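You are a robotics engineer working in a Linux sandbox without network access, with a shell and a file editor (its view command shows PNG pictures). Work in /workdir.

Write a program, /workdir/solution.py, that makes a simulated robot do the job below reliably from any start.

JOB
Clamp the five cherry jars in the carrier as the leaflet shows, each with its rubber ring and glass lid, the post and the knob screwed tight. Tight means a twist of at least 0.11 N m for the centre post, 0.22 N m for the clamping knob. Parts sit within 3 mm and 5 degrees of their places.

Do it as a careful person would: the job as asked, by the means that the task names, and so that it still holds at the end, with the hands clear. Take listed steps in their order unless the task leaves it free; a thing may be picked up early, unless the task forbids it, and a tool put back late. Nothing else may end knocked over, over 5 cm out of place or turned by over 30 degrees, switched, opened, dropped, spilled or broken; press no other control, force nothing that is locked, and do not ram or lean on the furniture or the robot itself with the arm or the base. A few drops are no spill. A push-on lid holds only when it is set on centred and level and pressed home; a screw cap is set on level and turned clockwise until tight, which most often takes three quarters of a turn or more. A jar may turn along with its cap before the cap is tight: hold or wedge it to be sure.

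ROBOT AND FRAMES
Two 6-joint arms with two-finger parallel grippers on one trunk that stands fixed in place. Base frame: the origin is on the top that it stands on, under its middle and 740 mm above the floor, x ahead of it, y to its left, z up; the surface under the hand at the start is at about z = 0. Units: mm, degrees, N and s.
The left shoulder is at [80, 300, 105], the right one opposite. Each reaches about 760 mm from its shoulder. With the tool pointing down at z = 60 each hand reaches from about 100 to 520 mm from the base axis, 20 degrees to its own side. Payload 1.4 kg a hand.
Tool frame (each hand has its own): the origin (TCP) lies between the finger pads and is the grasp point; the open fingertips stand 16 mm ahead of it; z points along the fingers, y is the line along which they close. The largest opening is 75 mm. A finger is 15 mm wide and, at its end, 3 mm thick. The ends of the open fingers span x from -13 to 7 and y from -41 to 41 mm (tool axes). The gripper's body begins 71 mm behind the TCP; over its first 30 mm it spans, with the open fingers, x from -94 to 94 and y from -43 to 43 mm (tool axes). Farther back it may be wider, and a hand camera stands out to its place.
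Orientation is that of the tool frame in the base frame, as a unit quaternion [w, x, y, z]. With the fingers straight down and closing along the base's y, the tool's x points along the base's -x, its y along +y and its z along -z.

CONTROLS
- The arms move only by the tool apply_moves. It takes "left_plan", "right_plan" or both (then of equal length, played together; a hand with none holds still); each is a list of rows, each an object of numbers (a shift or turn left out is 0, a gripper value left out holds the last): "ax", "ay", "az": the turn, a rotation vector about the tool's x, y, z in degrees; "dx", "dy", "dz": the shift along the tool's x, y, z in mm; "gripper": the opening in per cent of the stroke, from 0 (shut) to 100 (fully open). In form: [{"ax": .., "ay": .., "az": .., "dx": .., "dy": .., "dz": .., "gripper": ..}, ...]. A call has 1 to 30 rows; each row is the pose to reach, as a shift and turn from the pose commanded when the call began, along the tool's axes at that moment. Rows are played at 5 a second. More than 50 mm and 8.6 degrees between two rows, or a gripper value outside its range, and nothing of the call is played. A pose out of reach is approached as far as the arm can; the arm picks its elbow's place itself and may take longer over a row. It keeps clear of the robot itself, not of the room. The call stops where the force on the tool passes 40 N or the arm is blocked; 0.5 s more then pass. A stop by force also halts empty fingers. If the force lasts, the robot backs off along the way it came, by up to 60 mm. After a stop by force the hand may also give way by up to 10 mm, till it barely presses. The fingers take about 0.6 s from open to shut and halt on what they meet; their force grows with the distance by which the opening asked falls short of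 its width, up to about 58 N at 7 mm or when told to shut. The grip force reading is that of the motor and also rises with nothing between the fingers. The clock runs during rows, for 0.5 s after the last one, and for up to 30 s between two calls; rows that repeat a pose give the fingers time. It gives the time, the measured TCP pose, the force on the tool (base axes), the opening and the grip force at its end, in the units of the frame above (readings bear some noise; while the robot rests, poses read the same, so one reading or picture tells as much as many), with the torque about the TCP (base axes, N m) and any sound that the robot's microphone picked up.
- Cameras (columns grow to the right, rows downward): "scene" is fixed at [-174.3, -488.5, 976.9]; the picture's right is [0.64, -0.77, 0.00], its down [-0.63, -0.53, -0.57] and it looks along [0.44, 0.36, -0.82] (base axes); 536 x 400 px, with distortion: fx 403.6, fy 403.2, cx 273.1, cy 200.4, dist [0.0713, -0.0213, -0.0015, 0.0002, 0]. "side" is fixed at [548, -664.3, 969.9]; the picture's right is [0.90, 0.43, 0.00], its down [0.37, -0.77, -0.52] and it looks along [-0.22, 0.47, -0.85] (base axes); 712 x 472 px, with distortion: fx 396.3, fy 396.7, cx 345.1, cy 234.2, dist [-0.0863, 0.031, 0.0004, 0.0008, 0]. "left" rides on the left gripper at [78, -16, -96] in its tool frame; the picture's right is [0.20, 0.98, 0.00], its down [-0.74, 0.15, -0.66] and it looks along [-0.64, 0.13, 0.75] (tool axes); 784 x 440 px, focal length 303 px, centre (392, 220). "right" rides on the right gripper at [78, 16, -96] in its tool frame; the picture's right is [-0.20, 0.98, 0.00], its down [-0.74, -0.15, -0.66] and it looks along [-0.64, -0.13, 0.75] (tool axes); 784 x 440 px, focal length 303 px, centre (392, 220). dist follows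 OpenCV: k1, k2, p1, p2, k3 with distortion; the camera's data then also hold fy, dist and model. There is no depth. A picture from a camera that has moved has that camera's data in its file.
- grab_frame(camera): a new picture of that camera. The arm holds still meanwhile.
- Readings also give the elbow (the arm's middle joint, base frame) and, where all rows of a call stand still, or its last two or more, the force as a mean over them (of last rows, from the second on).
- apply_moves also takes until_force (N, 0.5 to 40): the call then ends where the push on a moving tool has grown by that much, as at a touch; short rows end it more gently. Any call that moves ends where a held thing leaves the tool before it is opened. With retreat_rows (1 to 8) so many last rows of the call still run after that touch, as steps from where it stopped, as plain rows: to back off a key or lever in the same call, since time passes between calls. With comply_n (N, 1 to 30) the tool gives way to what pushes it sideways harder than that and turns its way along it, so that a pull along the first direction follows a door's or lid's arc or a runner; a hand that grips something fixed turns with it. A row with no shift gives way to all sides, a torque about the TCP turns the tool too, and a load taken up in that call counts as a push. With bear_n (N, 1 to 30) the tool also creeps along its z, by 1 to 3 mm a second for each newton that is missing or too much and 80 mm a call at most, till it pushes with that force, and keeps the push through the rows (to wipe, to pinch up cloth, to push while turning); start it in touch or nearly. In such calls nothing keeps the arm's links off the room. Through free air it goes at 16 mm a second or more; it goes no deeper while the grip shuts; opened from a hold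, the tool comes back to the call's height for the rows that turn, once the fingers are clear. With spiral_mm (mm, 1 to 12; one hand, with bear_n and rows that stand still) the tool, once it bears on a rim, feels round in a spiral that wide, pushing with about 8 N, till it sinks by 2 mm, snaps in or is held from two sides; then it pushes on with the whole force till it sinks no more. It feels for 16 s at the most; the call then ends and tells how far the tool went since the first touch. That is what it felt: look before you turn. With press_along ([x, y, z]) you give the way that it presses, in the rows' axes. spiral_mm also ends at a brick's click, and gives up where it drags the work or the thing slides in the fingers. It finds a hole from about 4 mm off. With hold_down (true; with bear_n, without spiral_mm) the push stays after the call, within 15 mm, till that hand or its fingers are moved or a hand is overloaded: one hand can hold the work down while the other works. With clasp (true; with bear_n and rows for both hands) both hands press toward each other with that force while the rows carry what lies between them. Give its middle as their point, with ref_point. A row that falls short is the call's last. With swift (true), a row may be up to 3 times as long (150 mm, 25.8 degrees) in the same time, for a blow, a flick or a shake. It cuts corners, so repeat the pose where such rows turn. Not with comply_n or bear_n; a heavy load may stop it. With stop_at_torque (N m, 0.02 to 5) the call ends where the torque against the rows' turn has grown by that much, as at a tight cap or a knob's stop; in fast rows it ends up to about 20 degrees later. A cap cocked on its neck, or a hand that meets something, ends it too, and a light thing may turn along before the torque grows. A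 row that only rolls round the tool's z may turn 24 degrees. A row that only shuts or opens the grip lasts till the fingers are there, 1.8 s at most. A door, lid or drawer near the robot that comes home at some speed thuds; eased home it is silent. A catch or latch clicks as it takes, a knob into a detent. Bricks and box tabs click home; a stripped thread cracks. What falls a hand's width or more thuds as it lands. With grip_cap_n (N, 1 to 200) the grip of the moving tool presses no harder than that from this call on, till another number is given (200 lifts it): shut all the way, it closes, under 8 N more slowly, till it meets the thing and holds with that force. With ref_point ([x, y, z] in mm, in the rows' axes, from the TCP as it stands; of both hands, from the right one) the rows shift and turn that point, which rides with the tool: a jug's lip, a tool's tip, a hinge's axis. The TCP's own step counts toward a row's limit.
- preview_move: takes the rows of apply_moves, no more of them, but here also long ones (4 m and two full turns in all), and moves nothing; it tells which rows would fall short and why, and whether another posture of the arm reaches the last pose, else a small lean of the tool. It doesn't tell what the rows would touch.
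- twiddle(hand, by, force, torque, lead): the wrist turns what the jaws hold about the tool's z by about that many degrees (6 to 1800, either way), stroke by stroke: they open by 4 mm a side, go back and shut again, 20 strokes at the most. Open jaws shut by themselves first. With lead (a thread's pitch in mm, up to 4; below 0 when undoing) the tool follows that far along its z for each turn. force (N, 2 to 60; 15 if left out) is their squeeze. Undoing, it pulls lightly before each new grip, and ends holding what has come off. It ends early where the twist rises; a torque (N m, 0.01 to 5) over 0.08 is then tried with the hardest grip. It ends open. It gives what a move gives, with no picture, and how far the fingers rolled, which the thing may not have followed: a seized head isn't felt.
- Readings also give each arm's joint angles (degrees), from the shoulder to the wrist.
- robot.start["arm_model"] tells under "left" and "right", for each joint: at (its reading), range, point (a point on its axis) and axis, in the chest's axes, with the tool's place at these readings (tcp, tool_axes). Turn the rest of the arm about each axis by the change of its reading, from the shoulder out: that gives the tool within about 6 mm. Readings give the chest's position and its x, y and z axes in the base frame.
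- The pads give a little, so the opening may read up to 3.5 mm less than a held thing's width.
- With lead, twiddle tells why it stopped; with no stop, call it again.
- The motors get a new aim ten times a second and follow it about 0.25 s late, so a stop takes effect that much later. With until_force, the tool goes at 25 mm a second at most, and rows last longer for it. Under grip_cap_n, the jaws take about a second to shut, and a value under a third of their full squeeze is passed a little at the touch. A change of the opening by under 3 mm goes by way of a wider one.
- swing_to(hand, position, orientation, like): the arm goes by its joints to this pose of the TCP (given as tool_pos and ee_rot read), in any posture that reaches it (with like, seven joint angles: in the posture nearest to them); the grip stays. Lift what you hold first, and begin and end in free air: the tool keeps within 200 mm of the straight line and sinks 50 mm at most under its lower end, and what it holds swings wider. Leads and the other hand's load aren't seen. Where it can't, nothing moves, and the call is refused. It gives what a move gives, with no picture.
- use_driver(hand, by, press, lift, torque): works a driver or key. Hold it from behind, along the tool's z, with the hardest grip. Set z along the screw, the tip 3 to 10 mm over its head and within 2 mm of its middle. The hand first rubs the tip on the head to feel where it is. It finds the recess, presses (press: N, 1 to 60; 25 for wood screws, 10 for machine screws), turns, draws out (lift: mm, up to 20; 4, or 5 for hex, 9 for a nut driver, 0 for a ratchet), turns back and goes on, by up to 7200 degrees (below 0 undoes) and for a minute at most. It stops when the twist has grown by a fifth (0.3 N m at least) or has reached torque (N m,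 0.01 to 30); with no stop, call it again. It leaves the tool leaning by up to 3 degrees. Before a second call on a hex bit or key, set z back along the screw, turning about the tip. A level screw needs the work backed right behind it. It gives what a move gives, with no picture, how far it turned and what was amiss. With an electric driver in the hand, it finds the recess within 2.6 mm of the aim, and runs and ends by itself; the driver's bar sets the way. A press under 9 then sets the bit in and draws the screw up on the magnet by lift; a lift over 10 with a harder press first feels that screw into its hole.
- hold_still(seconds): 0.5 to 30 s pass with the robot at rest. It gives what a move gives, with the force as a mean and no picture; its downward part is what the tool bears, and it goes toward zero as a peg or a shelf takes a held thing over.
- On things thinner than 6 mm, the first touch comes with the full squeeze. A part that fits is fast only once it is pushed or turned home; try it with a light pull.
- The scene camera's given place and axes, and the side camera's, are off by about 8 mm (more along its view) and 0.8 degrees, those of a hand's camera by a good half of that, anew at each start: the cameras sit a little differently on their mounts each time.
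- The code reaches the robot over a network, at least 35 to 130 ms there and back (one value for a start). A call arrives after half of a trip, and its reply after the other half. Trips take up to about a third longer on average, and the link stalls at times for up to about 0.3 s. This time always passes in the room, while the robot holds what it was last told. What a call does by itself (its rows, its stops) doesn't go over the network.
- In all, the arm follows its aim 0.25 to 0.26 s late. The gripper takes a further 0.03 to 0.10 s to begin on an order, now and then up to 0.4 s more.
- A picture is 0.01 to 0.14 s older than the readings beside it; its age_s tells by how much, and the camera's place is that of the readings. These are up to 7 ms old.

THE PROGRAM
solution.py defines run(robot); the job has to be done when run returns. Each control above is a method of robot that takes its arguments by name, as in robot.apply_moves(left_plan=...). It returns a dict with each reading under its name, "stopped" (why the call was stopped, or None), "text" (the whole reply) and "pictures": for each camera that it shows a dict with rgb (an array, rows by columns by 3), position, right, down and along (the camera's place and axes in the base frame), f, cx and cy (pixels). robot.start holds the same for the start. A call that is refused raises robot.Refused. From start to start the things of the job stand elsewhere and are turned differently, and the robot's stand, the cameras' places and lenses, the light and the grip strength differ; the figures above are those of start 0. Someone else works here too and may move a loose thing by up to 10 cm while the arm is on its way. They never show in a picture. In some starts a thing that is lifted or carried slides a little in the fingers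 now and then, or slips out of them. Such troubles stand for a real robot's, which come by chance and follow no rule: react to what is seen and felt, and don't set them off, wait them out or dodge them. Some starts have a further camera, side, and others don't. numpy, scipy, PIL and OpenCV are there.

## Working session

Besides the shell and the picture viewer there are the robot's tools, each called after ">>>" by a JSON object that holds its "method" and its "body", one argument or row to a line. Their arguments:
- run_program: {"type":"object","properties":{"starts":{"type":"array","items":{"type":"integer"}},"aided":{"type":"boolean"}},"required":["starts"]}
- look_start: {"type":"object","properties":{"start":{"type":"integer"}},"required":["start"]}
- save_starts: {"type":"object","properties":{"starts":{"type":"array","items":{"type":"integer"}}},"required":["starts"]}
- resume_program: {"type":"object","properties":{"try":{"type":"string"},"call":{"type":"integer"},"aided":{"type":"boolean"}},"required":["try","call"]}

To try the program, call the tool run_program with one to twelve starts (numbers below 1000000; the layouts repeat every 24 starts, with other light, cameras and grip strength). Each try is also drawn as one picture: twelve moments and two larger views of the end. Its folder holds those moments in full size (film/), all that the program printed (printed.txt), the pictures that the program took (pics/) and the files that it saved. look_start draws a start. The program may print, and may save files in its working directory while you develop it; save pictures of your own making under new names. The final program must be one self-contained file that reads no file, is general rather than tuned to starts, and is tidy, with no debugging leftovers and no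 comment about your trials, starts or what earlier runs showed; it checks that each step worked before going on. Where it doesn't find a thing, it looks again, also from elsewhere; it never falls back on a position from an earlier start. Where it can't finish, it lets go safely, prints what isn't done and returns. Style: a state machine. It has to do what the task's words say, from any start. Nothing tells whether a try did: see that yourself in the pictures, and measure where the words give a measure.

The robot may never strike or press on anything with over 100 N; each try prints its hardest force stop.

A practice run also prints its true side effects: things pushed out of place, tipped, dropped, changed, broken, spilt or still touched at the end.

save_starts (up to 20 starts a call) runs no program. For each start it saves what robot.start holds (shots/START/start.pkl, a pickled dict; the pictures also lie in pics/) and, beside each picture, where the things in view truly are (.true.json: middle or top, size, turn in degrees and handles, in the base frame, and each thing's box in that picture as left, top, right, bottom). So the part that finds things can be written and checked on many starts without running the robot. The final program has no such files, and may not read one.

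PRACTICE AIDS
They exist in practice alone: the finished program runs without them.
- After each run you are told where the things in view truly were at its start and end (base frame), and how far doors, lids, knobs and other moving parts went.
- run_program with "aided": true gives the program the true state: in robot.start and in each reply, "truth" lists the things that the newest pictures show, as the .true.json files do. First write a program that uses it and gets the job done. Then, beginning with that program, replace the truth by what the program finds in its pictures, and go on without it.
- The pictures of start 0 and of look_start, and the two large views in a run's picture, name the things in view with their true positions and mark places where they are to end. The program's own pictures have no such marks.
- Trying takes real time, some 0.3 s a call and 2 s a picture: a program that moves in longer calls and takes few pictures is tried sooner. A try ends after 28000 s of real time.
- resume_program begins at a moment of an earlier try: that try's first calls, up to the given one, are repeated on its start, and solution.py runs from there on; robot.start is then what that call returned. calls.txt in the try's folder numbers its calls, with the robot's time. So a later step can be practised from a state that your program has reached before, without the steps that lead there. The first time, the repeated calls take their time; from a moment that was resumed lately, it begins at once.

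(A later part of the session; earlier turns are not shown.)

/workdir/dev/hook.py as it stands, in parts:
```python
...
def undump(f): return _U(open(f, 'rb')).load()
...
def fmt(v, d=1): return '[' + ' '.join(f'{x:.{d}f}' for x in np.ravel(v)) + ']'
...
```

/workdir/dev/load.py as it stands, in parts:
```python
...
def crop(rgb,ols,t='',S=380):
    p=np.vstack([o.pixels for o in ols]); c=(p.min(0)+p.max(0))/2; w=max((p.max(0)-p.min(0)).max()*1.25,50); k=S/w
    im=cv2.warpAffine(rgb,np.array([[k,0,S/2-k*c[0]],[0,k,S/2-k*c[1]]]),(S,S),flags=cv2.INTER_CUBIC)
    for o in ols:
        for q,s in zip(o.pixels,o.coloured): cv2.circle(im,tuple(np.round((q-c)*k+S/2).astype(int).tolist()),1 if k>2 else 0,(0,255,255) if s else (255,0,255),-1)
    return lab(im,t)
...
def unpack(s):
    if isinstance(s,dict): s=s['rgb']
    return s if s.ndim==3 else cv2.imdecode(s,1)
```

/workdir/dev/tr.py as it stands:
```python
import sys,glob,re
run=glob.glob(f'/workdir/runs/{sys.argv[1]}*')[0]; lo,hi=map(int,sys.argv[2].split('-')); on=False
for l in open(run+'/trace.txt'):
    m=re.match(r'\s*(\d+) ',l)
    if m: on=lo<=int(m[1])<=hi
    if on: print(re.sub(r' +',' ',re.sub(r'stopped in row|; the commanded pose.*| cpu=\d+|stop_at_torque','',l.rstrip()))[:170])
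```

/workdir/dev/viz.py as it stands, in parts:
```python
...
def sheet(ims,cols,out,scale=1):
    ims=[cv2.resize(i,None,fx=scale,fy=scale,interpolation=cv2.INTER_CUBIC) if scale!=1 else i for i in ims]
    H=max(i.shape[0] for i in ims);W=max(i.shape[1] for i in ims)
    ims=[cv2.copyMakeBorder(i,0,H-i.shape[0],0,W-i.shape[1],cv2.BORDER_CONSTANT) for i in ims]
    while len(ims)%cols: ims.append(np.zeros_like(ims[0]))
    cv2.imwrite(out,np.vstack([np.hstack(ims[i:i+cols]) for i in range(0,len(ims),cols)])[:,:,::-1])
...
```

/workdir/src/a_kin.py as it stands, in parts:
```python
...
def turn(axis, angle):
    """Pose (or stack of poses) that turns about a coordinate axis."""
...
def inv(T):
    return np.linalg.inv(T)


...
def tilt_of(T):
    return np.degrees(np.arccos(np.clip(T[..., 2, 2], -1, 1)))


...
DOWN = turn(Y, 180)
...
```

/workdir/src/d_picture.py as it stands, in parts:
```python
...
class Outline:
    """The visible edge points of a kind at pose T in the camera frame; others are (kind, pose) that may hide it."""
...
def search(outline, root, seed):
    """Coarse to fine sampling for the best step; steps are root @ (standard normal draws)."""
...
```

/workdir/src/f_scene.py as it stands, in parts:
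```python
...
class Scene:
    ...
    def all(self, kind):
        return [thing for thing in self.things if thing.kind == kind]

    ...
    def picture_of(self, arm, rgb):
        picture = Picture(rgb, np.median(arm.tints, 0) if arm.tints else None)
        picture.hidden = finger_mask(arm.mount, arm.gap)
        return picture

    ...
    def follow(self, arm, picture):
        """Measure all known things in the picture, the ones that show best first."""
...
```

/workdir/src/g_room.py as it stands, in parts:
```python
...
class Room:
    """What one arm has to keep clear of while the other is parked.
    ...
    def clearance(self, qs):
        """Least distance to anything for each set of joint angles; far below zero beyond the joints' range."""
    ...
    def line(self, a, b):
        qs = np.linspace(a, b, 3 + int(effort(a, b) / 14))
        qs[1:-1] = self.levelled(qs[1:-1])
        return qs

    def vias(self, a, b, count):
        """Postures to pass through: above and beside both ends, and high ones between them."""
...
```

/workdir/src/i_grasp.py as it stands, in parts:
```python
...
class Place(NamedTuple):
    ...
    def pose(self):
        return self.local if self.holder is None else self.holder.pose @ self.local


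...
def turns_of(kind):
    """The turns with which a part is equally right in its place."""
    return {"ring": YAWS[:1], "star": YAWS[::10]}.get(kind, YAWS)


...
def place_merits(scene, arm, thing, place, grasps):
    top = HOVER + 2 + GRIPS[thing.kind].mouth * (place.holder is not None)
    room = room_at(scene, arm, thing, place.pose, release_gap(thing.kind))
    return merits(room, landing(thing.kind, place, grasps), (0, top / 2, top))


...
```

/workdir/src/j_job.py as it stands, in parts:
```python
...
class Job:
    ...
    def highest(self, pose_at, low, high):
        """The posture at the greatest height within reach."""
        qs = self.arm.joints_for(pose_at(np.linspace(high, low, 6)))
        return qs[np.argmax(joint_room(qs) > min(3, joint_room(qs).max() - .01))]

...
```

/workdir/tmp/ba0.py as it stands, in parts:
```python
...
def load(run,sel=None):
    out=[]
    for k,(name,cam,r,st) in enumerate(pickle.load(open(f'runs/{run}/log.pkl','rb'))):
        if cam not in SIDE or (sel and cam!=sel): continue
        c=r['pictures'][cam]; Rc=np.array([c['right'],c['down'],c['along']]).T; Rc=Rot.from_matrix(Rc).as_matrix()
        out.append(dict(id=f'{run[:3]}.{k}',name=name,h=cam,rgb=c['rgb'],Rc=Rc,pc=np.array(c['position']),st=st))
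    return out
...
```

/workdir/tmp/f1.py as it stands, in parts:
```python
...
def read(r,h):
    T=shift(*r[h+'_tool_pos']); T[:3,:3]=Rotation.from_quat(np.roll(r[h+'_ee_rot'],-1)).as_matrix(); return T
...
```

```bash
cd /workdir && python dev/tr.py 019_start33 76-156 | grep -v "RECOVER\|CHOOSE" | cut -c1-150
```

```text
 76 LOOK seen hand[0.3 2.3 4.6] yaw 7 z 12.3 carrier[327.8 50.6 0.8] cskrjrrjP
76 TIGHTEN post left pitch 0 29..-166 t=150
 77 3r hand[-1.5 -0.1 -1.1] yaw 7 z 12.3 carrier[327.8 50.6 0.8] F[-1 0 -1] Tz 0.02 gap 43.0/0
 78 2r hand[-1.3 -0.4 -1.6] yaw 7 z 12.3 carrier[327.8 50.6 0.8] F[3 -2 1] Tz 0.02 gap 18.0/24
 79 24r hand[2.0 0.3 -1.8] yaw -165 z 12.3 carrier[327.8 50.6 0.8] F[3 -3 0] Tz 0.07 gap 18.0/24 
 80 2r hand[1.6 -0.1 -1.8] yaw -165 z 12.3 carrier[327.8 50.6 0.8] F[-1 0 -1] Tz 0.03 gap 29.0/0
 81 LOOK seen hand[0.9 -0.2 -1.4] yaw -165 z 11.6 carrier[328.0 50.3 0.6] clljkjlP
 82 24r hand[-2.6 -0.2 1.0] yaw 14 z 11.6 carrier[328.0 50.3 0.6] F[2 -2 1] Tz -0.01 gap 29.0/0
 83 3r hand[-0.4 0.2 -0.3] yaw 15 z 11.6 carrier[328.0 50.3 0.6] F[-0 1 -1] Tz -0.03 gap 29.0/0
 84 2r hand[-0.0 0.2 0.1] yaw 15 z 11.6 carrier[328.0 50.3 0.6] F[4 -3 3] Tz -0.03 gap 18.0/23
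 85 25r hand[1.1 1.9 -0.7] yaw -165 z 11.6 carrier[328.0 50.3 0.6] F[-1 -0 2] Tz 0.03 gap 18.0/24 
 86 2r hand[0.7 0.8 -1.5] yaw -165 z 11.6 carrier[328.0 50.3 0.6] F[1 -2 1] Tz 0.01 gap 29.0/0
 87 LOOK seen hand[0.1 0.2 -0.4] yaw -165 z 10.3 carrier[328.1 50.2 0.6] clljkjlP
 88 24r hand[-0.7 -2.0 -0.6] yaw 15 z 10.3 carrier[328.1 50.2 0.6] F[1 -2 0] Tz 0.00 gap 29.0/0
 89 3r hand[1.7 -0.2 0.3] yaw 15 z 10.3 carrier[328.1 50.2 0.6] F[0 1 -0] Tz -0.02 gap 29.0/0
 90 2r hand[1.5 0.7 0.8] yaw 15 z 10.3 carrier[328.1 50.2 0.6] F[3 -2 -0] Tz -0.02 gap 18.0/24
 91 26r hand[-0.6 0.4 -0.5] yaw -165 z 10.3 carrier[328.1 50.2 0.6] F[1 -0 4] Tz 0.05 gap 18.0/23 
 92 2r hand[-0.4 0.7 -0.9] yaw -165 z 10.3 carrier[328.1 50.2 0.6] F[-1 1 0] Tz 0.02 gap 29.0/0
 93 LOOK seen hand[-1.6 -0.3 -0.3] yaw -165 z 9.7 carrier[328.2 50.1 0.7] clljkjlP
TROUBLE a move was refused: row 7 steps farther than a row can; nothing moved
 94 2r rel[-0.0 0.1 1.7] tilt 0.0 yaw 44 F[-2 2 -1] Tz 0.05 gap 39.0/0
 95 8r rel[-0.0 0.1 1.7] tilt 0.0 yaw 44 F[2 -0 -0] Tz 0.01 gap 39.0/0
 96 LOOK seen rel[-0.0 0.1 1.8] tilt 0.0 yaw 44 clljjkjlP
96 STRADDLE post t=196
 97 30r hand[-14.7 5.3 67.4] yaw -14 z 9.8 carrier[328.0 50.3 0.7] F[-3 2 -1] Tz -0.02 gap 43.0/0
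 98 17r hand[-1.5 -1.1 36.9] yaw 15 z 9.8 carrier[328.0 50.3 0.7] F[-2 2 -0] Tz -0.03 gap 43.0/0
 99 LOOK seen hand[-1.4 -2.0 37.0] yaw 15 z 9.7 carrier[327.9 50.5 0.8] cskrjrjP
 100 7r hand[-1.4 0.9 6.1] yaw 15 z 9.7 carrier[327.9 50.5 0.8] F[0 -1 1] Tz -0.03 gap 43.0/0
 101 LOOK seen hand[-1.6 1.0 5.9] yaw 15 z 9.7 carrier[327.8 50.6 0.8] ckrjrrjP
101 TIGHTEN post left pitch 0 29..-166 t=211
 102 3r hand[-0.0 -0.4 -0.6] yaw 15 z 9.7 carrier[327.8 50.6 0.8] F[0 -0 1] Tz -0.07 gap 43.0/0
 103 2r hand[0.9 0.3 -1.9] yaw 15 z 9.7 carrier[327.8 50.6 0.8] F[-3 3 0] Tz 0.00 gap 18.0/22
 104 25r hand[-0.9 -0.0 -2.1] yaw -165 z 9.7 carrier[327.8 50.6 0.8] F[0 -0 0] Tz 0.03 gap 18.0/23 
 105 2r hand[-1.0 -0.0 -2.0] yaw -165 z 9.7 carrier[327.8 50.6 0.8] F[0 -1 0] Tz 0.03 gap 29.0/0
 106 LOOK seen hand[-1.9 -0.3 -1.9] yaw -165 z 9.1 carrier[328.0 50.3 0.7] clljkjlP
 107 24r hand[-1.0 0.1 -0.3] yaw 15 z 9.1 carrier[328.0 50.3 0.7] F[2 -2 -1] Tz 0.00 gap 29.0/0
 108 3r hand[0.3 -0.4 0.5] yaw 15 z 9.1 carrier[328.0 50.3 0.7] F[-0 1 -1] Tz -0.02 gap 29.0/0
 109 2r hand[1.3 1.0 0.8] yaw 15 z 9.1 carrier[328.0 50.3 0.7] F[3 -1 3] Tz -0.04 gap 18.0/23
 110 25r hand[-0.8 0.5 -0.2] yaw -165 z 9.1 carrier[328.0 50.3 0.7] F[0 -2 4] Tz 0.05 gap 18.0/23 
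 111 2r hand[-0.5 -0.3 -1.0] yaw -165 z 9.1 carrier[328.0 50.3 0.7] F[0 0 1] Tz 0.02 gap 29.0/0
 112 LOOK seen hand[-0.9 -0.6 -0.1] yaw -165 z 8.5 carrier[328.0 50.2 0.7] clljkjlP
TROUBLE a move was refused: row 7 steps farther than a row can; nothing moved
 113 2r rel[-0.0 0.1 0.5] tilt 0.0 yaw 44 F[-0 0 0] Tz 0.01 gap 39.0/0
 114 8r rel[-0.0 0.1 0.5] tilt 0.0 yaw 44 F[-2 0 -2] Tz 0.01 gap 39.0/0
 115 LOOK seen rel[-0.0 0.1 0.5] tilt 0.1 yaw 44 clljjkjlP
115 STRADDLE post t=242
 116 30r hand[-14.8 6.1 70.0] yaw -17 z 8.5 carrier[327.9 50.3 0.7] F[-1 0 1] Tz -0.03 gap 43.0/0
 117 18r hand[-2.2 -0.5 36.5] yaw 14 z 8.5 carrier[327.9 50.3 0.7] F[-1 0 -0] Tz -0.01 gap 43.0/0
 118 LOOK seen hand[-2.3 -0.7 36.8] yaw 14 z 8.5 carrier[327.8 50.5 0.8] cskrjrjP
 119 6r hand[-0.4 1.0 5.3] yaw 15 z 8.5 carrier[327.8 50.5 0.8] F[0 0 0] Tz 0.00 gap 43.0/0
 120 LOOK seen hand[-0.3 0.8 5.4] yaw 15 z 8.5 carrier[327.7 50.6 0.8] ckrjrjP
120 TIGHTEN post left pitch 0 29..-166 t=257
 121 3r hand[0.2 0.1 0.5] yaw 15 z 8.5 carrier[327.7 50.6 0.8] F[0 1 1] Tz 0.00 gap 43.0/0
 122 2r hand[0.1 -0.2 -1.5] yaw 15 z 8.5 carrier[327.7 50.6 0.8] F[3 -2 -0] Tz -0.03 gap 18.0/23
 123 25r hand[-0.1 0.1 -2.6] yaw -165 z 8.5 carrier[327.7 50.6 0.8] F[3 -2 1] Tz 0.03 gap 18.0/23 
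 124 2r hand[0.0 -0.2 -1.8] yaw -166 z 8.5 carrier[327.7 50.6 0.8] F[2 -1 0] Tz 0.04 gap 29.0/0
 125 LOOK seen hand[-0.8 -0.3 -1.5] yaw -166 z 7.9 carrier[328.0 50.3 0.7] clljkjlP
TROUBLE a move was refused: row 7 steps farther than a row can; nothing moved
 126 2r rel[-0.0 0.1 -0.1] tilt 0.0 yaw -136 F[-2 1 -0] Tz 0.01 gap 39.0/0
 127 7r rel[-0.0 0.1 -0.1] tilt 0.0 yaw -136 F[0 -0 -0] Tz 0.03 gap 39.0/0
 128 LOOK seen rel[-0.0 0.1 -0.1] tilt 0.0 yaw -136 clljjkjlP
128 STRADDLE post t=271
 129 30r hand[-13.5 7.4 67.7] yaw -15 z 7.9 carrier[327.9 50.4 0.7] F[1 -1 1] Tz -0.02 gap 43.0/0
 130 17r hand[-1.1 1.0 36.5] yaw 14 z 7.9 carrier[327.9 50.4 0.7] F[-2 1 -0] Tz -0.01 gap 43.0/0
 131 LOOK seen hand[-1.6 0.7 36.7] yaw 14 z 7.9 carrier[327.8 50.6 0.8] cskrjrjP
 132 6r hand[-1.1 1.0 5.7] yaw 15 z 7.9 carrier[327.8 50.6 0.8] F[0 0 0] Tz -0.02 gap 43.0/0
 133 LOOK seen hand[-0.6 1.3 5.8] yaw 15 z 7.9 carrier[327.7 50.7 0.8] ckrjrjP
133 TIGHTEN post left pitch 0 29..-166 t=286
 134 3r hand[0.0 0.8 -0.8] yaw 15 z 7.9 carrier[327.7 50.7 0.8] F[2 -1 0] Tz -0.04 gap 43.0/0
 135 2r hand[1.1 0.2 -0.6] yaw 15 z 7.9 carrier[327.7 50.7 0.8] F[-0 -0 -0] Tz 0.01 gap 18.0/23
 136 25r hand[-0.7 0.4 -1.8] yaw -165 z 7.9 carrier[327.7 50.7 0.8] F[-1 0 1] Tz -0.01 gap 18.0/23 
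 137 2r hand[-0.8 0.2 -2.5] yaw -165 z 7.9 carrier[327.7 50.7 0.8] F[2 -2 -0] Tz 0.06 gap 29.0/0
 138 LOOK seen hand[-1.6 0.0 -2.1] yaw -165 z 7.3 carrier[328.0 50.4 0.7] clljkjlP
 139 24r hand[-1.7 -0.7 0.2] yaw 14 z 7.3 carrier[328.0 50.4 0.7] F[2 -1 2] Tz -0.01 gap 29.0/0
 140 3r hand[0.5 0.3 0.5] yaw 15 z 7.3 carrier[328.0 50.4 0.7] F[3 -3 -1] Tz -0.01 gap 29.0/0
 141 2r hand[0.7 0.2 -0.2] yaw 16 z 7.3 carrier[328.0 50.4 0.7] F[1 -0 -0] Tz 0.02 gap 18.0/24
 142 26r hand[-0.3 0.7 -1.1] yaw -164 z 7.3 carrier[328.0 50.4 0.7] F[0 -3 2] Tz 0.19 gap 18.0/24 
 143 2r hand[-0.1 0.3 -1.6] yaw -165 z 7.3 carrier[328.0 50.4 0.7] F[1 -3 1] Tz 0.04 gap 29.0/0
 144 LOOK seen hand[-0.5 -0.6 -1.1] yaw -165 z 6.6 carrier[328.0 50.4 0.7] clljkjlP
 145 24r hand[0.2 -1.3 0.2] yaw 15 z 6.6 carrier[328.0 50.4 0.7] F[1 -2 -0] Tz -0.04 gap 29.0/0
 146 3r hand[0.3 0.1 -0.8] yaw 16 z 6.6 carrier[328.0 50.4 0.7] F[2 -2 -0] Tz 0.00 gap 29.0/0
 147 2r hand[0.9 0.1 0.6] yaw 16 z 6.6 carrier[328.0 50.4 0.7] F[1 -2 1] Tz -0.05 gap 18.0/24
 148 26r hand[-0.7 -0.7 0.6] yaw 10 z 6.6 carrier[328.0 50.4 0.7] F[4 -1 4] Tz -0.21 gap 18.0/23 STOP 3 (left hand): the torque grew by the amount ask
 149 2r hand[-1.5 -1.0 -0.0] yaw 10 z 6.6 carrier[328.0 50.4 0.7] F[1 -1 1] Tz -0.01 gap 29.0/0
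 150 LOOK seen hand[-0.3 -0.1 0.1] yaw 11 z 6.4 carrier[327.6 50.5 0.9] ckrjrjP
 151 3r hand[-0.6 0.9 -0.5] yaw 10 z 6.4 carrier[327.6 50.5 0.9] F[1 -0 -0] Tz -0.02 gap 29.0/0
 152 3r hand[0.9 -0.8 0.6] yaw 10 z 6.4 carrier[327.6 50.5 0.9] F[-2 1 -1] Tz 0.00 gap 29.0/0
 153 2r hand[0.8 -0.2 0.7] yaw 10 z 6.4 carrier[327.6 50.5 0.9] F[-2 2 -0] Tz 0.02 gap 18.0/24
 154 30r hand[0.8 -0.1 0.9] yaw 8 z 6.4 carrier[327.6 50.5 0.9] F[3 -1 3] Tz -0.11 gap 18.0/24 STOP 4 (left hand): the torque grew by the amount asked
 155 2r hand[-0.1 -0.5 0.1] yaw 8 z 6.4 carrier[327.6 50.5 0.9] F[3 -0 1] Tz -0.02 gap 29.0/0
 156 LOOK seen hand[0.3 0.1 -0.0] yaw 8 z 6.3 carrier[327.7 50.5 0.9] cskrrjrjP
```

```bash
cd /workdir && cat > tmp/k1.py <<'EOF'
import re,numpy as np
rows=[];prev=''
for l in open('runs/019_start33/trace.txt'):
    m=re.match(r'\s+(\d+) LOOK (\w+) rel\[(.*?)\] tilt (\S+).*inhand\[(.*)\]',l)
    if m and int(m[1])>1345:
        v=np.array(m[3].split(),float); F=re.search(r'F\[(.*?)\]',prev)
        if 3<v[2]<12 and F: rows.append((int(m[1]),np.hypot(*v[:2]),v[2],float(m[4]),float(F[1].split()[2]),float(m[5].split()[4])))
    prev=l
rows=np.array(rows)
for lo in range(1345,2411,110):
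    r=rows[(rows[:,0]>=lo)&(rows[:,0]<lo+110)]
    print(lo,' '.join(f'{a[1]:.1f}:{a[2]:.1f}' for a in r[:14]), 'F',r[:,4].mean().round() if len(r) else '', 'pitch',r[[0,-1],5] if len(r) else '')
EOF
python tmp/k1.py; python dev/tr.py 019_start33 1868-1902 | grep -v CHOOSE | cut -c1-120 | tail -22
```

```text
1345 0.4:9.6 0.4:10.0 0.4:9.7 0.5:9.6 0.5:9.7 0.7:9.6 0.6:9.6 0.8:9.6 0.8:9.5 0.7:9.6 0.4:9.5 1.0:9.6 1.0:9.6 0.8:9.6 F 7.0 pitch [-1.8 -2.9]
1455 0.7:9.7 0.9:9.6 0.9:9.7 0.7:9.7 0.9:9.7 1.0:9.8 0.9:9.7 0.8:9.6 0.6:9.6 0.8:9.8 0.9:9.7 1.0:9.7 0.9:9.6 0.9:9.6 F 7.0 pitch [-2.9 -3.2]
1565 0.7:9.6 0.8:9.8 1.0:9.7 1.0:9.7 1.0:9.7 0.2:9.6 0.9:9.7 1.0:9.6 0.8:9.6 0.6:9.8 0.8:9.6 0.6:9.8 0.8:9.7 1.0:9.6 F 9.0 pitch [-1.8 -3. ]
1675 1.0:9.3 1.0:9.5 0.5:9.6 1.0:9.6 0.9:9.7 0.9:9.5 1.0:9.7 0.7:9.8 1.1:9.7 1.0:9.7 0.8:7.2 1.4:10.1 1.3:10.2 1.1:10.2 F 9.0 pitch [-3.1 -1.7]
1785 1.0:10.2 1.7:10.1 1.2:10.2 1.5:10.0 1.1:10.2 1.7:9.9 1.5:9.8 0.9:10.0 1.2:9.6 1.1:9.7 0.9:9.9 1.1:9.7 1.6:10.9 1.4:9.7 F 9.0 pitch [-1.7  2.6]
1895 2.9:8.0 0.2:5.5 0.7:10.6 1.3:9.8 1.6:10.9 1.8:10.0 1.5:10.0 1.6:9.9 2.0:11.1 4.3:11.1 1.6:9.8 1.1:9.9 1.4:9.8 1.1:10.0 F 10.0 pitch [ 2.6 -2.1]
2005 1.1:10.0 1.3:9.9 1.3:10.2 1.0:10.0 1.1:10.0 4.7:11.1 1.4:10.1 1.3:11.2 4.1:11.3 1.3:9.9 1.0:10.1 1.2:11.1 4.0:11.0 1.4:9.9 F 12.0 pitch [-2.1 -2.7]
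2115 1.7:10.0 1.4:10.3 1.1:11.4 1.9:10.2 1.4:10.3 1.8:10.1 1.4:10.2 1.2:10.2 3.2:11.3 2.3:9.9 1.7:9.9 1.5:10.1 2.1:11.2 2.0:10.2 F 12.0 pitch [-1.1 -2.4]
2225 1.4:10.0 1.3:11.1 1.7:10.1 1.5:10.1 1.1:10.1 1.1:10.1 1.0:10.1 0.9:10.1 1.1:10.1 3.3:11.0 1.0:7.3 1.5:9.8 1.4:10.3 1.4:10.2 F 10.0 pitch [-2.5 -1.5]
2335 1.6:10.2 1.1:10.2 1.3:10.0 1.1:10.2 1.7:11.3 2.1:11.2 1.6:10.1 1.9:10.0 1.8:10.0 1.2:9.9 1.3:10.0 1.0:10.1 0.7:6.2 F 10.0 pitch [-1.5 -2.4]
 1883 3r rel[-1.3 1.2 9.3] tilt 0.4 yaw 94 F[2 -1 1] Tz -0.03 gap 36.2/35
 1884 3r rel[-0.0 -0.3 11.8] tilt 0.2 yaw 94 F[-1 1 -1] Tz -0.04 gap 36.2/34
 1885 4r rel[0.7 -0.2 8.1] tilt 0.5 yaw 93 F[-1 -2 8] Tz 0.00 gap 36.2/34
 1886 LOOK seen rel[0.2 -0.8 8.5] tilt 0.6 yaw 93 cLLSkRLL inhand[-0.9 0.7 0.5 0.6 2.6 0.2]
 1887 4r rel[-0.4 0.7 13.1] tilt 0.4 yaw 94 F[-2 2 -2] Tz 0.01 gap 36.2/34
 1888 3r rel[-1.0 0.7 9.9] tilt 0.3 yaw 94 F[2 -3 0] Tz 0.01 gap 36.2/34
 1889 3r rel[-0.2 -1.0 11.7] tilt 0.1 yaw 93 F[-0 2 -1] Tz 0.02 gap 36.2/34
 1890 4r rel[0.3 -0.7 8.1] tilt 0.5 yaw 94 F[-0 -2 7] Tz 0.00 gap 36.2/34
 1891 LOOK seen rel[0.2 -1.0 8.4] tilt 0.6 yaw 94 cLLSkRLL inhand[-1.0 0.7 0.5 0.4 2.6 0.1]
 1892 4r rel[0.0 0.4 13.3] tilt 0.2 yaw 94 F[-1 2 -2] Tz 0.00 gap 36.2/34
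 1893 3r rel[-0.2 -0.1 11.7] tilt 0.4 yaw 94 F[-0 0 0] Tz -0.02 gap 36.2/35
 1894 3r rel[0.6 1.2 9.1] tilt 0.3 yaw 94 F[0 -3 1] Tz 0.02 gap 36.2/34
 1895 4r rel[1.8 1.2 7.6] tilt 0.6 yaw 93 F[-0 -1 4] Tz 0.02 gap 36.2/35
 1896 LOOK seen rel[2.5 1.4 8.0] tilt 0.7 yaw 94 cLLSkRLL inhand[-1.0 0.7 0.5 0.3 2.6 0.1]
 1897 4r rel[0.3 -1.0 13.4] tilt 0.3 yaw 93 F[-0 2 -1] Tz -0.02 gap 36.2/34
 1898 3r rel[-0.8 -0.2 11.1] tilt 0.3 yaw 94 F[0 -1 0] Tz -0.01 gap 36.2/34
 1899 4r rel[-0.2 -0.5 6.7] tilt 0.6 yaw 93 F[-1 -3 3] Tz 0.03 gap 36.2/34
 1900 LOOK seen rel[4.4 0.1 12.0] tilt 9.0 yaw 93 cLLSkRLL inhand[0.8 0.4 -4.0 -0.4 11.4 -0.0]
 1901 12r rel[1.5 0.4 12.7] tilt 0.4 yaw 94 F[-1 1 -2] Tz 0.02 gap 36.2/34
TROUBLE the knob does not go on
1901 RECOVER knob t=2676
 1902 4r rel[1.0 0.8 22.4] tilt 0.1 yaw 94 F[-1 2 -2] Tz 0.05 gap 36.2/34
```

```bash
cd /workdir && python dev/tr.py 019_start33 950-970 | cut -c1-130 | grep -v "CHOOSE"; for n in 989 1016 1043 1069; do python dev/tr.py 019_start33 $((n+1))-$((n+8)) | grep -B1 "LOOK.*inhand" | tail -2| cut -c1-130; done; python dev/show.py 019_start33 953,967,970,1075 1.5 "(130,0,660,330)"
```

```text
 950 LOOK seen hand[0.5 0.9 12.0 0.2 0.0 -0.1] llklw
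 951 4r hand[-0.8 0.2 0.4 -0.4 -0.1 -0.3] F[2 -4 6] Tz 0.05 gap 74.5/0
 952 LOOK seen hand[-0.2 0.7 0.1 -0.3 -0.2 -0.2] llkl
 953 2r hand[-0.1 -0.0 -0.2 -0.1 -0.3 -0.2] F[2 -3 5] Tz 0.01 gap 56.2/22
 954 5r rel[-150.8 -179.8 -62.6] tilt 0.7 yaw -1 F[-1 2 -1] Tz 0.04 gap 56.0/22
 955 LOOK seen rel[-150.4 -180.0 -62.5] tilt 1.4 yaw -1 llklw inhand[-0.0 0.1 -0.0 -0.3 -1.1 -0.2]
955 CARRY lid t=1442
 956 15r rel[-44.8 -91.5 66.7] tilt 10.5 yaw 45 F[2 -1 1] Tz -0.02 gap 56.0/22
 957 LOOK seen rel[-44.4 -91.0 66.8] tilt 10.5 yaw 46 cllsJkRRJRlwsP inhand[-0.0 0.1 -0.0 -0.3 -1.1 -0.2]
 958 6r rel[1.0 -1.1 33.5] tilt 0.1 yaw 58 F[0 1 -1] Tz 0.00 gap 56.0/21
 959 LOOK seen rel[1.0 -1.7 33.8] tilt 0.3 yaw 58 clskRRJRP inhand[-0.1 0.1 0.1 -0.3 -1.1 -0.2]
 960 6r rel[-1.6 0.6 11.4] tilt 0.5 yaw 58 F[3 -2 1] Tz 0.04 gap 56.0/22
 961 LOOK seen rel[-1.7 0.4 10.8] tilt 0.6 yaw 58 lsJkRRR inhand[-0.2 0.1 0.2 -0.3 -1.2 -0.2]
961 SEAT lid t=1451
 962 3r rel[0.2 0.5 9.1] tilt 0.1 yaw 58 F[3 -2 -0] Tz 0.01 gap 56.0/21
 963 4r rel[0.4 0.0 3.0] tilt 0.0 yaw 58 F[2 -2 1] Tz 0.04 gap 56.0/22
 964 LOOK seen rel[0.3 -0.2 3.3] tilt 0.1 yaw 58 lsJkRRR inhand[-0.2 0.1 0.3 -0.3 -1.2 -0.2]
 965 4r rel[0.6 -0.5 -2.1] tilt 0.2 yaw 58 F[2 -2 0] Tz -0.02 gap 56.0/22
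 966 LOOK seen rel[0.7 -0.2 -2.3] tilt 0.2 yaw 58 lsJkRR inhand[-0.2 0.1 0.3 -0.3 -1.2 -0.2]
966 RELEASE lid t=1456
 967 2r rel[1.4 -0.2 -0.4] tilt 0.4 yaw 57 F[-0 -0 -0] Tz 0.01 gap 66.0/0
 968 6r rel[1.4 -0.2 -0.4] tilt 0.4 yaw 57 F[-4 2 -1] Tz -0.02 gap 66.0/0
968 CHECK lid t=1460
 969 LOOK seen rel[-0.0 -0.3 -2.7] tilt 0.1 yaw 57 lsJkRRP
OFFSET True [0.3 -2.7 0.1 0.0] [392 49 84]y28t0
 970 17r rel[-66.1 0.4 -78.1] tilt 0.1 yaw 0 F[0 0 2] Tz 0.02 gap 66.0/0
970 APPROACH lid right at [263 -416 -0] pitch 8 -> [349 -13 78] t=1466
 994 4r rel[0.0 0.5 1.6] tilt 0.3 yaw -151 F[0 0 0] Tz 0.01 gap 55.8/22
 995 LOOK seen rel[-0.3 0.4 2.0] tilt 0.4 yaw -151 cLJRJRRlP inhand[-0.9 -0.1 -0.4 0.0 -1.1 0.3]
 1021 4r rel[-0.4 -0.2 0.0] tilt 0.3 yaw -21 F[0 -0 0] Tz 0.00 gap 56.0/22
 1022 LOOK seen rel[-0.4 -0.8 0.2] tilt 0.3 yaw -21 cRRJRJLlP inhand[-0.2 -0.1 -0.1 0.1 -0.5 -0.3]
 1048 3r rel[0.4 -0.4 0.4] tilt 0.1 yaw -29 F[2 3 0] Tz 0.01 gap 55.8/23
 1049 LOOK seen rel[1.0 -0.8 0.2] tilt 0.3 yaw -29 cLRRJJLLlP inhand[-0.6 -0.2 -0.0 0.3 -1.2 0.2]
 1074 4r rel[0.1 -0.2 -0.0] tilt 0.2 yaw -65 F[0 2 1] Tz -0.01 gap 56.0/22
 1075 LOOK seen rel[2.8 -0.4 -1.2] tilt 4.9 yaw -65 LlJLP inhand[-2.4 0.5 2.3 1.3 -5.4 -0.4]
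['1075']
```

View /workdir/tmp/a.png

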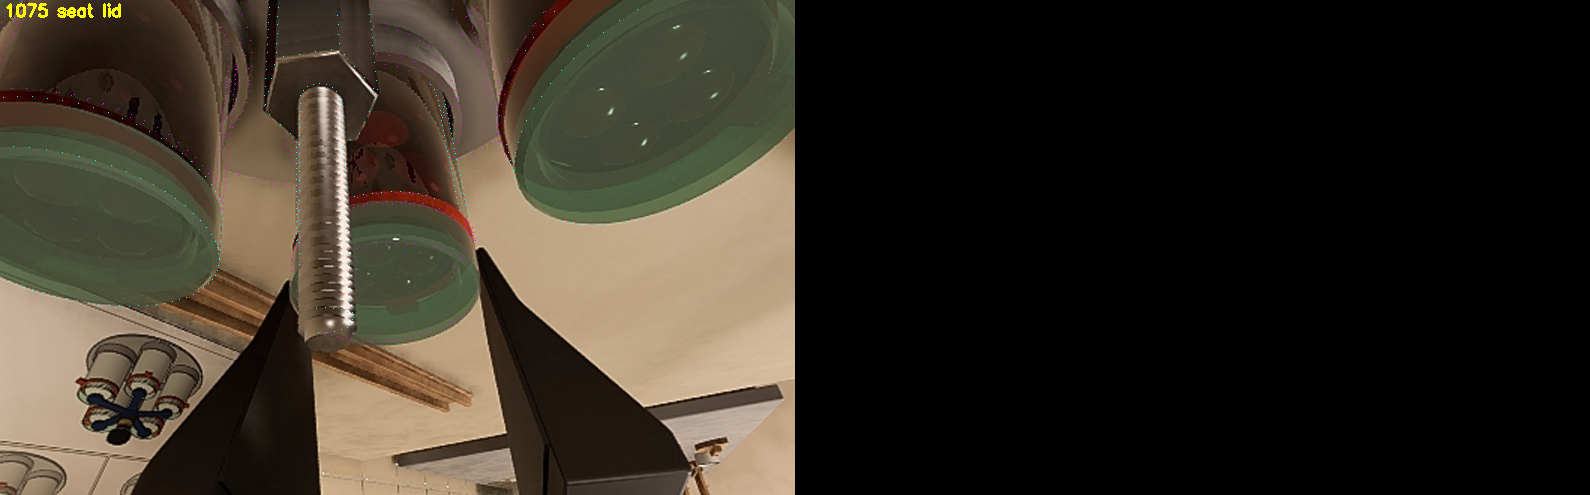

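```bash
cd /workdir && cat > tmp/r1.py <<'EOF'
exec(open('dev/load.py').read())
job,n,_=undump('runs/019_start27/ck0306_carry.pkl'); sc=job.scene; arm=job.arm; t=job.thing; place=job.place
print(arm.hand,arm.q,t.at,place.pose[:3,3],[ (u.kind,fmt(u.at,0),round(tilt_of(u.pose))) for u in sc.all('jar')])
turns=turns_of('jar'); table=place_merits(sc,arm,t,place,turn(Z,turns)@inv(t.local)); print(table.round(1))
job.turn=turns[table.argmax()]; g=job.highest(job.placing,20,40); print(g)
room=Room(sc,arm); print(room.clearance([arm.q,g]))
for c in (30,120): print(len(room.vias(arm.q,g,c)))
qs=room.line(arm.q,g); print(room.clearance(qs).round())
print(tilt_of(t.local@DOWN))
EOF
timeout 200 python tmp/r1.py; grep -v "^ " runs/019_start37/trace.txt | grep -v "CHOOSE\|GRASP\|RELEASE\|CHECK\|RECOVER\|STRADD\|TIGHTEN\|refused" | cut -c1-150 | awk '{printf "%s; ", $0} /OFFSET/{print ""}' | sed 's/ cpu=[0-9]*//g; s/ t=[0-9]*//g; s/  */ /g; s/TROUBLE the jar does not go on/NOGO/g' | cut -c1-1200 | head -40
```

```text
right [ 55.13  49.46  49.4   72.37 -18.59 104.28] [285.44 164.46  25.71] [173.38 -37.74   7.95] [('jar', '[285 164 26]', 1), ('jar', '[185 -163 8]', 0), ('jar', '[135 -105 9]', 0), ('jar', '[249 -55 8]', 0), ('jar', '[282 354 0]', 0)]
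[0.  0.  0.2 0.3 0.4 0.5 0.6 0.7 0.7 0.3 0.  0.  0.  0.  0.  0.  0.  0.  0.  0.  0.  0.  0.  0.  0.  0.  0.  0.  0.  0.  0.  0.  0.  0.  0.  0.  0.  0.  0.  0.  0.  0.
 0.  0.  0.  0.  0.  0.  0.  0. ]
[ 81.09  23.16  87.47  82.48  13.31 -40.6 ]
[25.16 19.69]
14
14
[ 25.  25.  24.  24.  23.  23.  22.  22. -99. -99. -99. -99. -99. -99. -99. -99. -99. -99. -99. -99. -99. -99. -99. -99. -99. -99. -99. -99. -99. -99. -99.  19.  20.
  22.  23.  20.]
20.57096870288251
0 SURVEY ; 44 APPROACH post right at [464 -716 7] pitch 38 -> [258 -276 8]; 46 APPROACH post right at [463 -716 7] pitch 38 -> [258 -276 8]; 57 CARRY post ; 63 SEAT post ; OFFSET True [0.7 5.6 2.4 0.0] ; 
183 APPROACH jar right at [112 -101 0] pitch 0 -> [200 -309 8]; 194 CARRY jar ; 200 SEAT jar ; OFFSET True [7.3 -3.2 5.0 0.0] [201 -309 46]y-38t0; 
210 APPROACH jar right at [198 -316 5] pitch 0 -> [200 -309 8]; 220 CARRY jar ; 225 SEAT jar ; OFFSET True [0.8 1.1 0.7 0.0] [200 -309 46]y-54t0; 
260 APPROACH jar right at [278 11 -0] pitch 0 -> [208 -232 8]; 273 CARRY jar ; 279 SEAT jar ; OFFSET True [1.4 1.4 1.0 0.0] [209 -233 46]y-74t0; 
287 APPROACH jar right at [174 13 0] pitch 0 -> [271 -341 8]; 299 CARRY jar ; 305 SEAT jar ; OFFSET True [1.7 1.2 0.9 0.0] [272 -340 46]y77t0; 
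314 APPROACH jar left at [268 191 0] pitch 8 -> SPOT[170 0 0]; 325 CARRY jar ; 331 SEAT jar ; 338 APPROACH jar right at [170 -0 0] pitch 0 -> [322 -283 8]; 349 CARRY jar ; 355 SEAT jar ; OFFSET True [12.5 0.4 14.6 0.0] [322 -284 46]y-66t0; 
365 APPROACH jar right at [333 -276 8] pitch 0 -> [322 -283 8]; 375 CARRY jar ; 380 SEAT jar ; OFFSET True [5.0 -1.0 3.3 0.0] [322 -284 46]y-52t0; 
410 APPROACH jar right at [326 -279 7] pitch 0 -> [322 -283 8]; 420 CARRY jar ; 425 SEAT jar ; NOGO; 493 CARRY jar ; 498 SEAT jar ; NOGO; 563 CARRY jar ; 568 SEAT jar ; NOGO; 617 CARRY jar ; 623 SEAT jar ; 629 APPROACH jar right at [205 -33 0] pitch 0 -> [323 -283 8]; 639 CARRY jar ; 645 SEAT jar ; OFFSET True [13.5 0.1 15.1 0.0] [323 -283 46]y-58t0; 
654 APPROACH jar right at [334 -276 8] pitch 0 -> [323 -283 8]; 666 CARRY jar ; 671 SEAT jar ; OFFSET True [1.9 -0.2 1.8 0.0] [322 -283 46]y-87t0; 
717 APPROACH jar left at [533 12 0] pitch 38 -> SPOT[250 -60 0]; 728 CARRY jar ; 734 SEAT jar ; 741 APPROACH jar right at [250 -64 0] pitch 0 -> [284 -216 8]; 752 CARRY jar ; 758 SEAT jar ; OFFSET True [5.8 -1.7 4.6 0.0] [285 -217 46]y-130t0; 
768 APPROACH jar right at [286 -211 6] pitch 0 -> [284 -216 8]; 780 CARRY jar ; 785 SEAT jar ; OFFSET True [4.7 -0.9 2.7 0.0] [284 -216 46]y-125t0; 
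794 APPROACH jar right at [288 -213 7] pitch 0 -> [284 -216 8]; 804 CARRY jar ; 809 SEAT jar ; OFFSET True [6.0 -1.9 4.2 0.0] [284 -216 46]y-124t0; 
819 APPROACH jar right at [285 -210 6] pitch 0 -> [284 -216 8]; 829 CARRY jar ; 834 SEAT jar ; NOGO; 901 CARRY jar ; 906 SEAT jar ; NOGO; 976 CARRY jar ; 981 SEAT jar ; NOGO; 1047 CARRY jar ; 1053 SEAT jar ; 1059 APPROACH jar right at [194 -17 0] pitch 0 -> [284 -216 8]; 1069 CARRY jar ; 1075 SEAT jar ; OFFSET True [9.0 -4.6 5.2 0.0] [284 -216 46]y-125t0; 
1084 APPROACH jar right at [289 -208 3] pitch 0 -> [284 -216 8]; 1096 CARRY jar ; 1101 SEAT jar ; OFFSET True [107.7 -7.7 0.2 0.0] [327 -124 38]y88t180; 
1116 APPROACH jar right at [330 -119 0] pitch 0 -> [284 -216 8]; 1129 CARRY jar ; 1135 SEAT jar ; OFFSET True [1.7 9.8 5.0 0.0] [284 -216 48]y175t172; 
1164 APPROACH jar right at [283 -218 18] pitch 0 -> [284 -216 8]; 1174 CARRY jar ; 1179 SEAT jar ; NOGO; 1247 CARRY jar ; 1252 SEAT jar ; NOGO; 1317 CARRY jar ; 1322 SEAT jar ; NOGO; 1391 CARRY jar ; 1397 SEAT jar ; 1413 SEARCH jar ; 1415 SEARCH jar ; 1417 SEARCH jar ; 1420 SEARCH jar ; 1423 SEARCH jar ; 1427 FINISH jar ; 
```

```bash
cd /workdir && python dev/tr.py 019_start37 1094-1116 | cut -c1-150 | grep -v "CHOOSE"; python dev/show.py 019_start37 1096-1118r 0.68 "(0,0,784,440)"
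```

```text
 1094 2r hand[-0.4 0.1 -0.4 -0.3 0.2 -0.1] F[-1 -0 -1] Tz 0.02 gap 54.9/36
 1095 5r rel[5.5 -2.0 23.0] tilt 3.1 yaw 20 F[-0 0 -4] Tz 0.02 gap 54.9/37
 1096 LOOK seen rel[7.2 -2.5 21.3] tilt 3.3 yaw 20 rrrJjJckP inhand[1.5 0.2 0.9 0.6 -3.2 -0.1]
1096 CARRY jar t=1478
 1097 LOOK seen rel[7.2 -2.5 21.2] tilt 3.2 yaw 20 rrrJjJckP inhand[1.4 0.2 1.0 0.6 -3.1 -0.1]
 1098 5r rel[1.4 0.6 40.4] tilt 0.6 yaw 21 F[1 0 -3] Tz -0.02 gap 54.9/36
 1099 LOOK seen rel[1.8 0.4 40.3] tilt 0.6 yaw 21 rrrJjJckP inhand[1.5 0.2 1.0 0.7 -3.0 -0.1]
 1100 6r rel[-0.6 0.7 21.8] tilt 0.1 yaw 22 F[-1 0 -1] Tz -0.03 gap 54.9/37
 1101 LOOK seen rel[-0.9 0.6 22.1] tilt 0.2 yaw 22 rrrJjJckP inhand[1.5 0.2 1.0 0.7 -3.0 -0.1]
1101 SEAT jar t=1482
 1102 4r rel[0.1 -0.6 15.5] tilt 0.3 yaw 22 F[1 0 -2] Tz -0.02 gap 54.9/37
 1103 4r rel[-1.1 -0.2 11.5] tilt 0.2 yaw 22 F[-0 2 1] Tz 0.04 gap 54.9/37
 1104 LOOK seen rel[-0.8 -0.0 11.2] tilt 0.2 yaw 22 rrrJjJckP inhand[1.5 0.2 1.1 0.7 -3.0 -0.1]
 1105 6r rel[1.7 0.1 5.3] tilt 0.7 yaw 21 F[2 8 26] Tz 0.02 gap 55.2/37
 1106 LOOK UNSEEN rel[0.9 -0.1 5.8] tilt 0.7 yaw 21 c inhand[1.5 0.2 1.1 0.7 -3.0 -0.1]
 1107 6r rel[0.5 -0.5 15.8] tilt 0.5 yaw 22 F[-1 -1 -3] Tz -0.01 gap 54.9/36
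 1108 3r rel[0.4 -0.0 15.9] tilt 0.5 yaw 22 F[1 0 -4] Tz -0.01 gap 54.9/36
 1109 4r rel[-1.8 0.8 10.6] tilt 0.1 yaw 22 F[1 0 -2] Tz 0.06 gap 54.9/37
 1110 LOOK UNSEEN rel[-1.3 0.3 10.1] tilt 0.1 yaw 22 rrrJJckP inhand[1.5 0.2 1.1 0.7 -3.0 -0.1]
 1111 5r rel[-3.1 -0.6 6.4] tilt 1.1 yaw 21 F[3 5 24] Tz -0.11 gap 54.9/36
 1112 LOOK seen rel[-0.3 -0.5 2.9] tilt 7.5 yaw 22 Jj inhand[-6.8 0.1 5.6 0.6 3.8 -0.1]
 1113 3r rel[1.2 -1.9 4.7] tilt 7.3 yaw 21 F[-0 2 8] Tz 0.01 gap 54.9/36
1113 RELEASE jar t=1496
 1114 2r rel[0.8 -1.3 3.6] tilt 7.6 yaw 22 F[0 0 1] Tz -0.01 gap 66.1/0
 1115 8r rel[0.8 -1.3 3.6] tilt 7.6 yaw 22 F[1 -0 -1] Tz -0.01 gap 66.1/0
1115 CHECK jar t=1500
 1116 LOOK seen rel[107.6 -2.4 -7.7] tilt 0.2 yaw -66 rrJjJckP
OFFSET True [107.7 -7.7 0.2 0.0] [327 -124 38]y88t180
1116 APPROACH jar right at [330 -119 0] pitch 0 -> [284 -216 8] t=1500
['1096', '1097', '1099', '1101', '1104', '1106', '1110', '1112', '1116', '1118']
```

View /workdir/tmp/a.png

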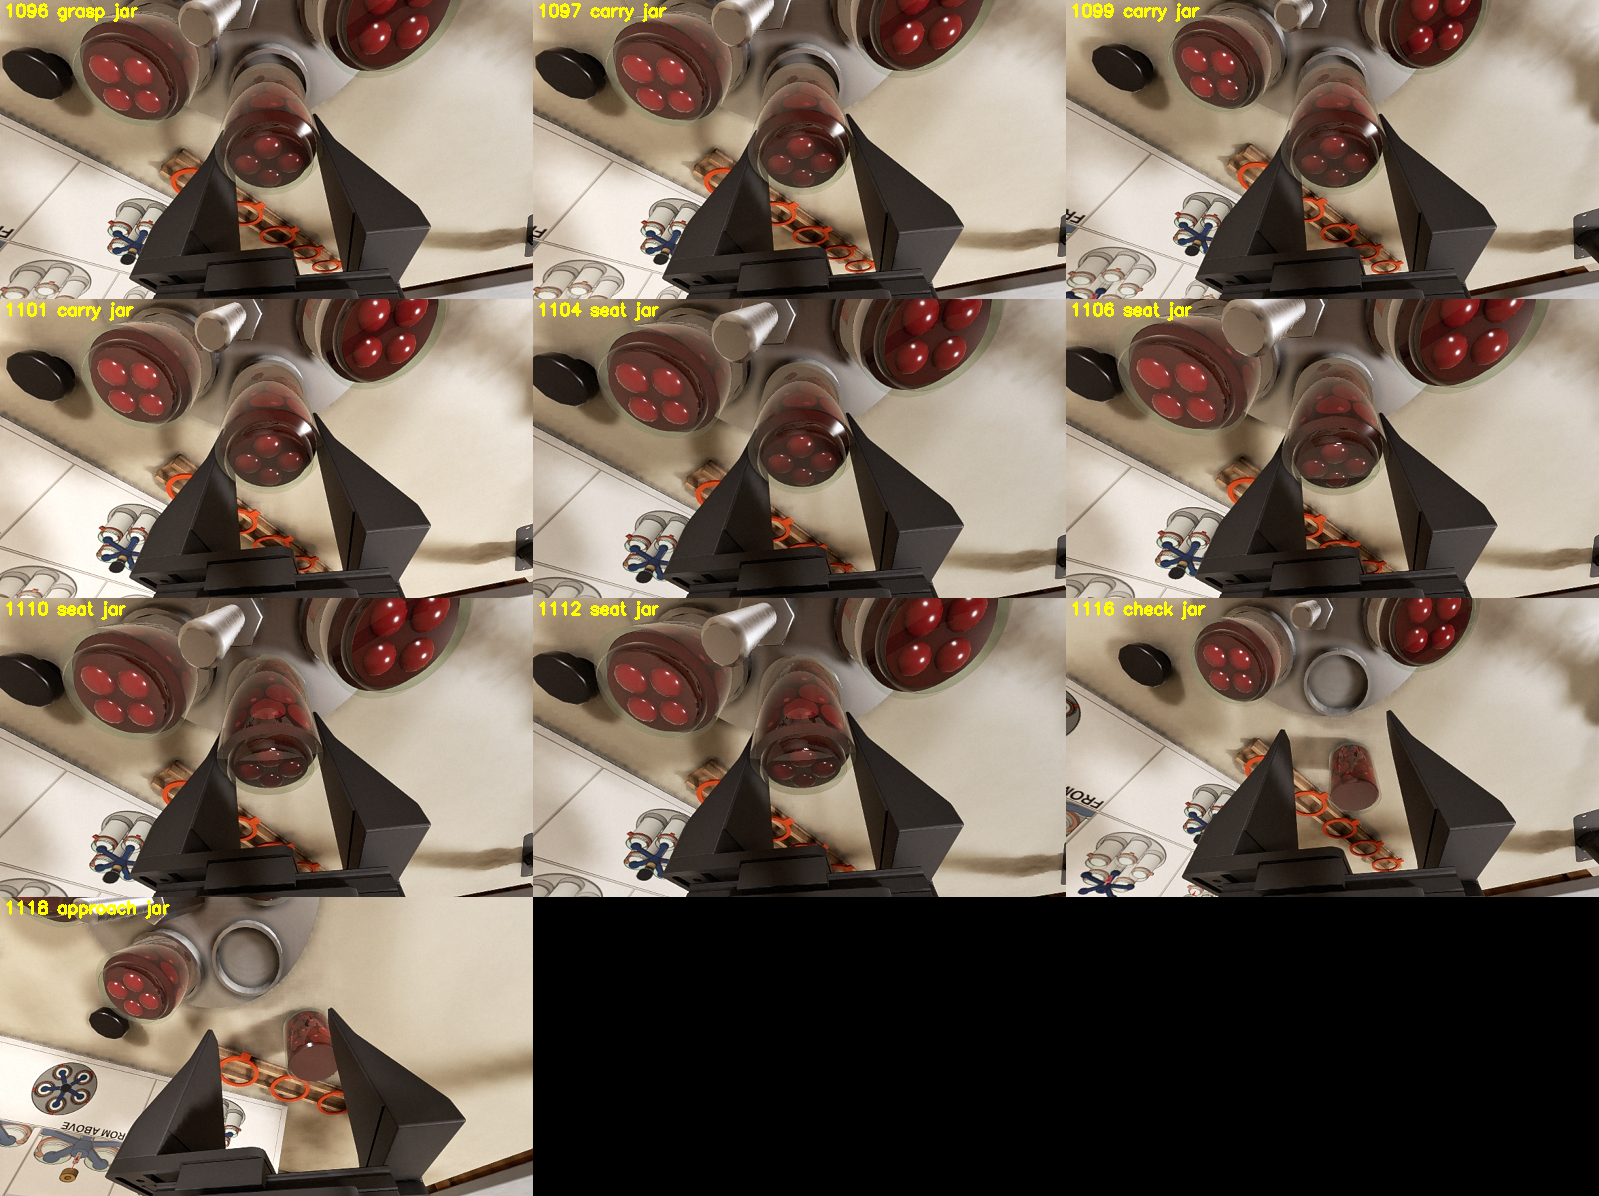

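```bash
cd /workdir && cat > tmp/v1.py <<'EOF'
exec(open('dev/load.py').read())
ims=[]
for run,n in [('33',955),('33',964),('33',1036),('33',1063),('33',1074-2),('33',1338),('33',1341),('33',1311)]:
    f=f'runs/019_start{run}/look{n:04d}.pkl'
    sc,h,s,tag=undump(f)[:4]; arm=sc.arms[h]; t=arm.held; s=unpack(s); pic=sc.picture_of(arm,s); sc.follow(arm,pic)
    o=Outline(pic,t.kind,inv(arm.camera)@t.pose)
    g=(255*(s/255.)**.6).astype(np.uint8)
    ims.append(crop(g,[o],f'{n}',400))
sheet(ims,4,'tmp/a.png')
EOF
timeout 100 python tmp/v1.py
```

```text
Traceback (most recent call last):
  File "/workdir/tmp/v1.py", line 5, in <module>
    sc,h,s,tag=undump(f)[:4]; arm=sc.arms[h]; t=arm.held; s=unpack(s); pic=sc.picture_of(arm,s); sc.follow(arm,pic)
               ~~~~~~^^^
  File "dev/hook.py", line 14, in undump
    def undump(f): return _U(open(f, 'rb')).load()
                             ~~~~^^^^^^^^^
FileNotFoundError: [Errno 2] No such file or directory: 'runs/019_start33/look1072.pkl'
```

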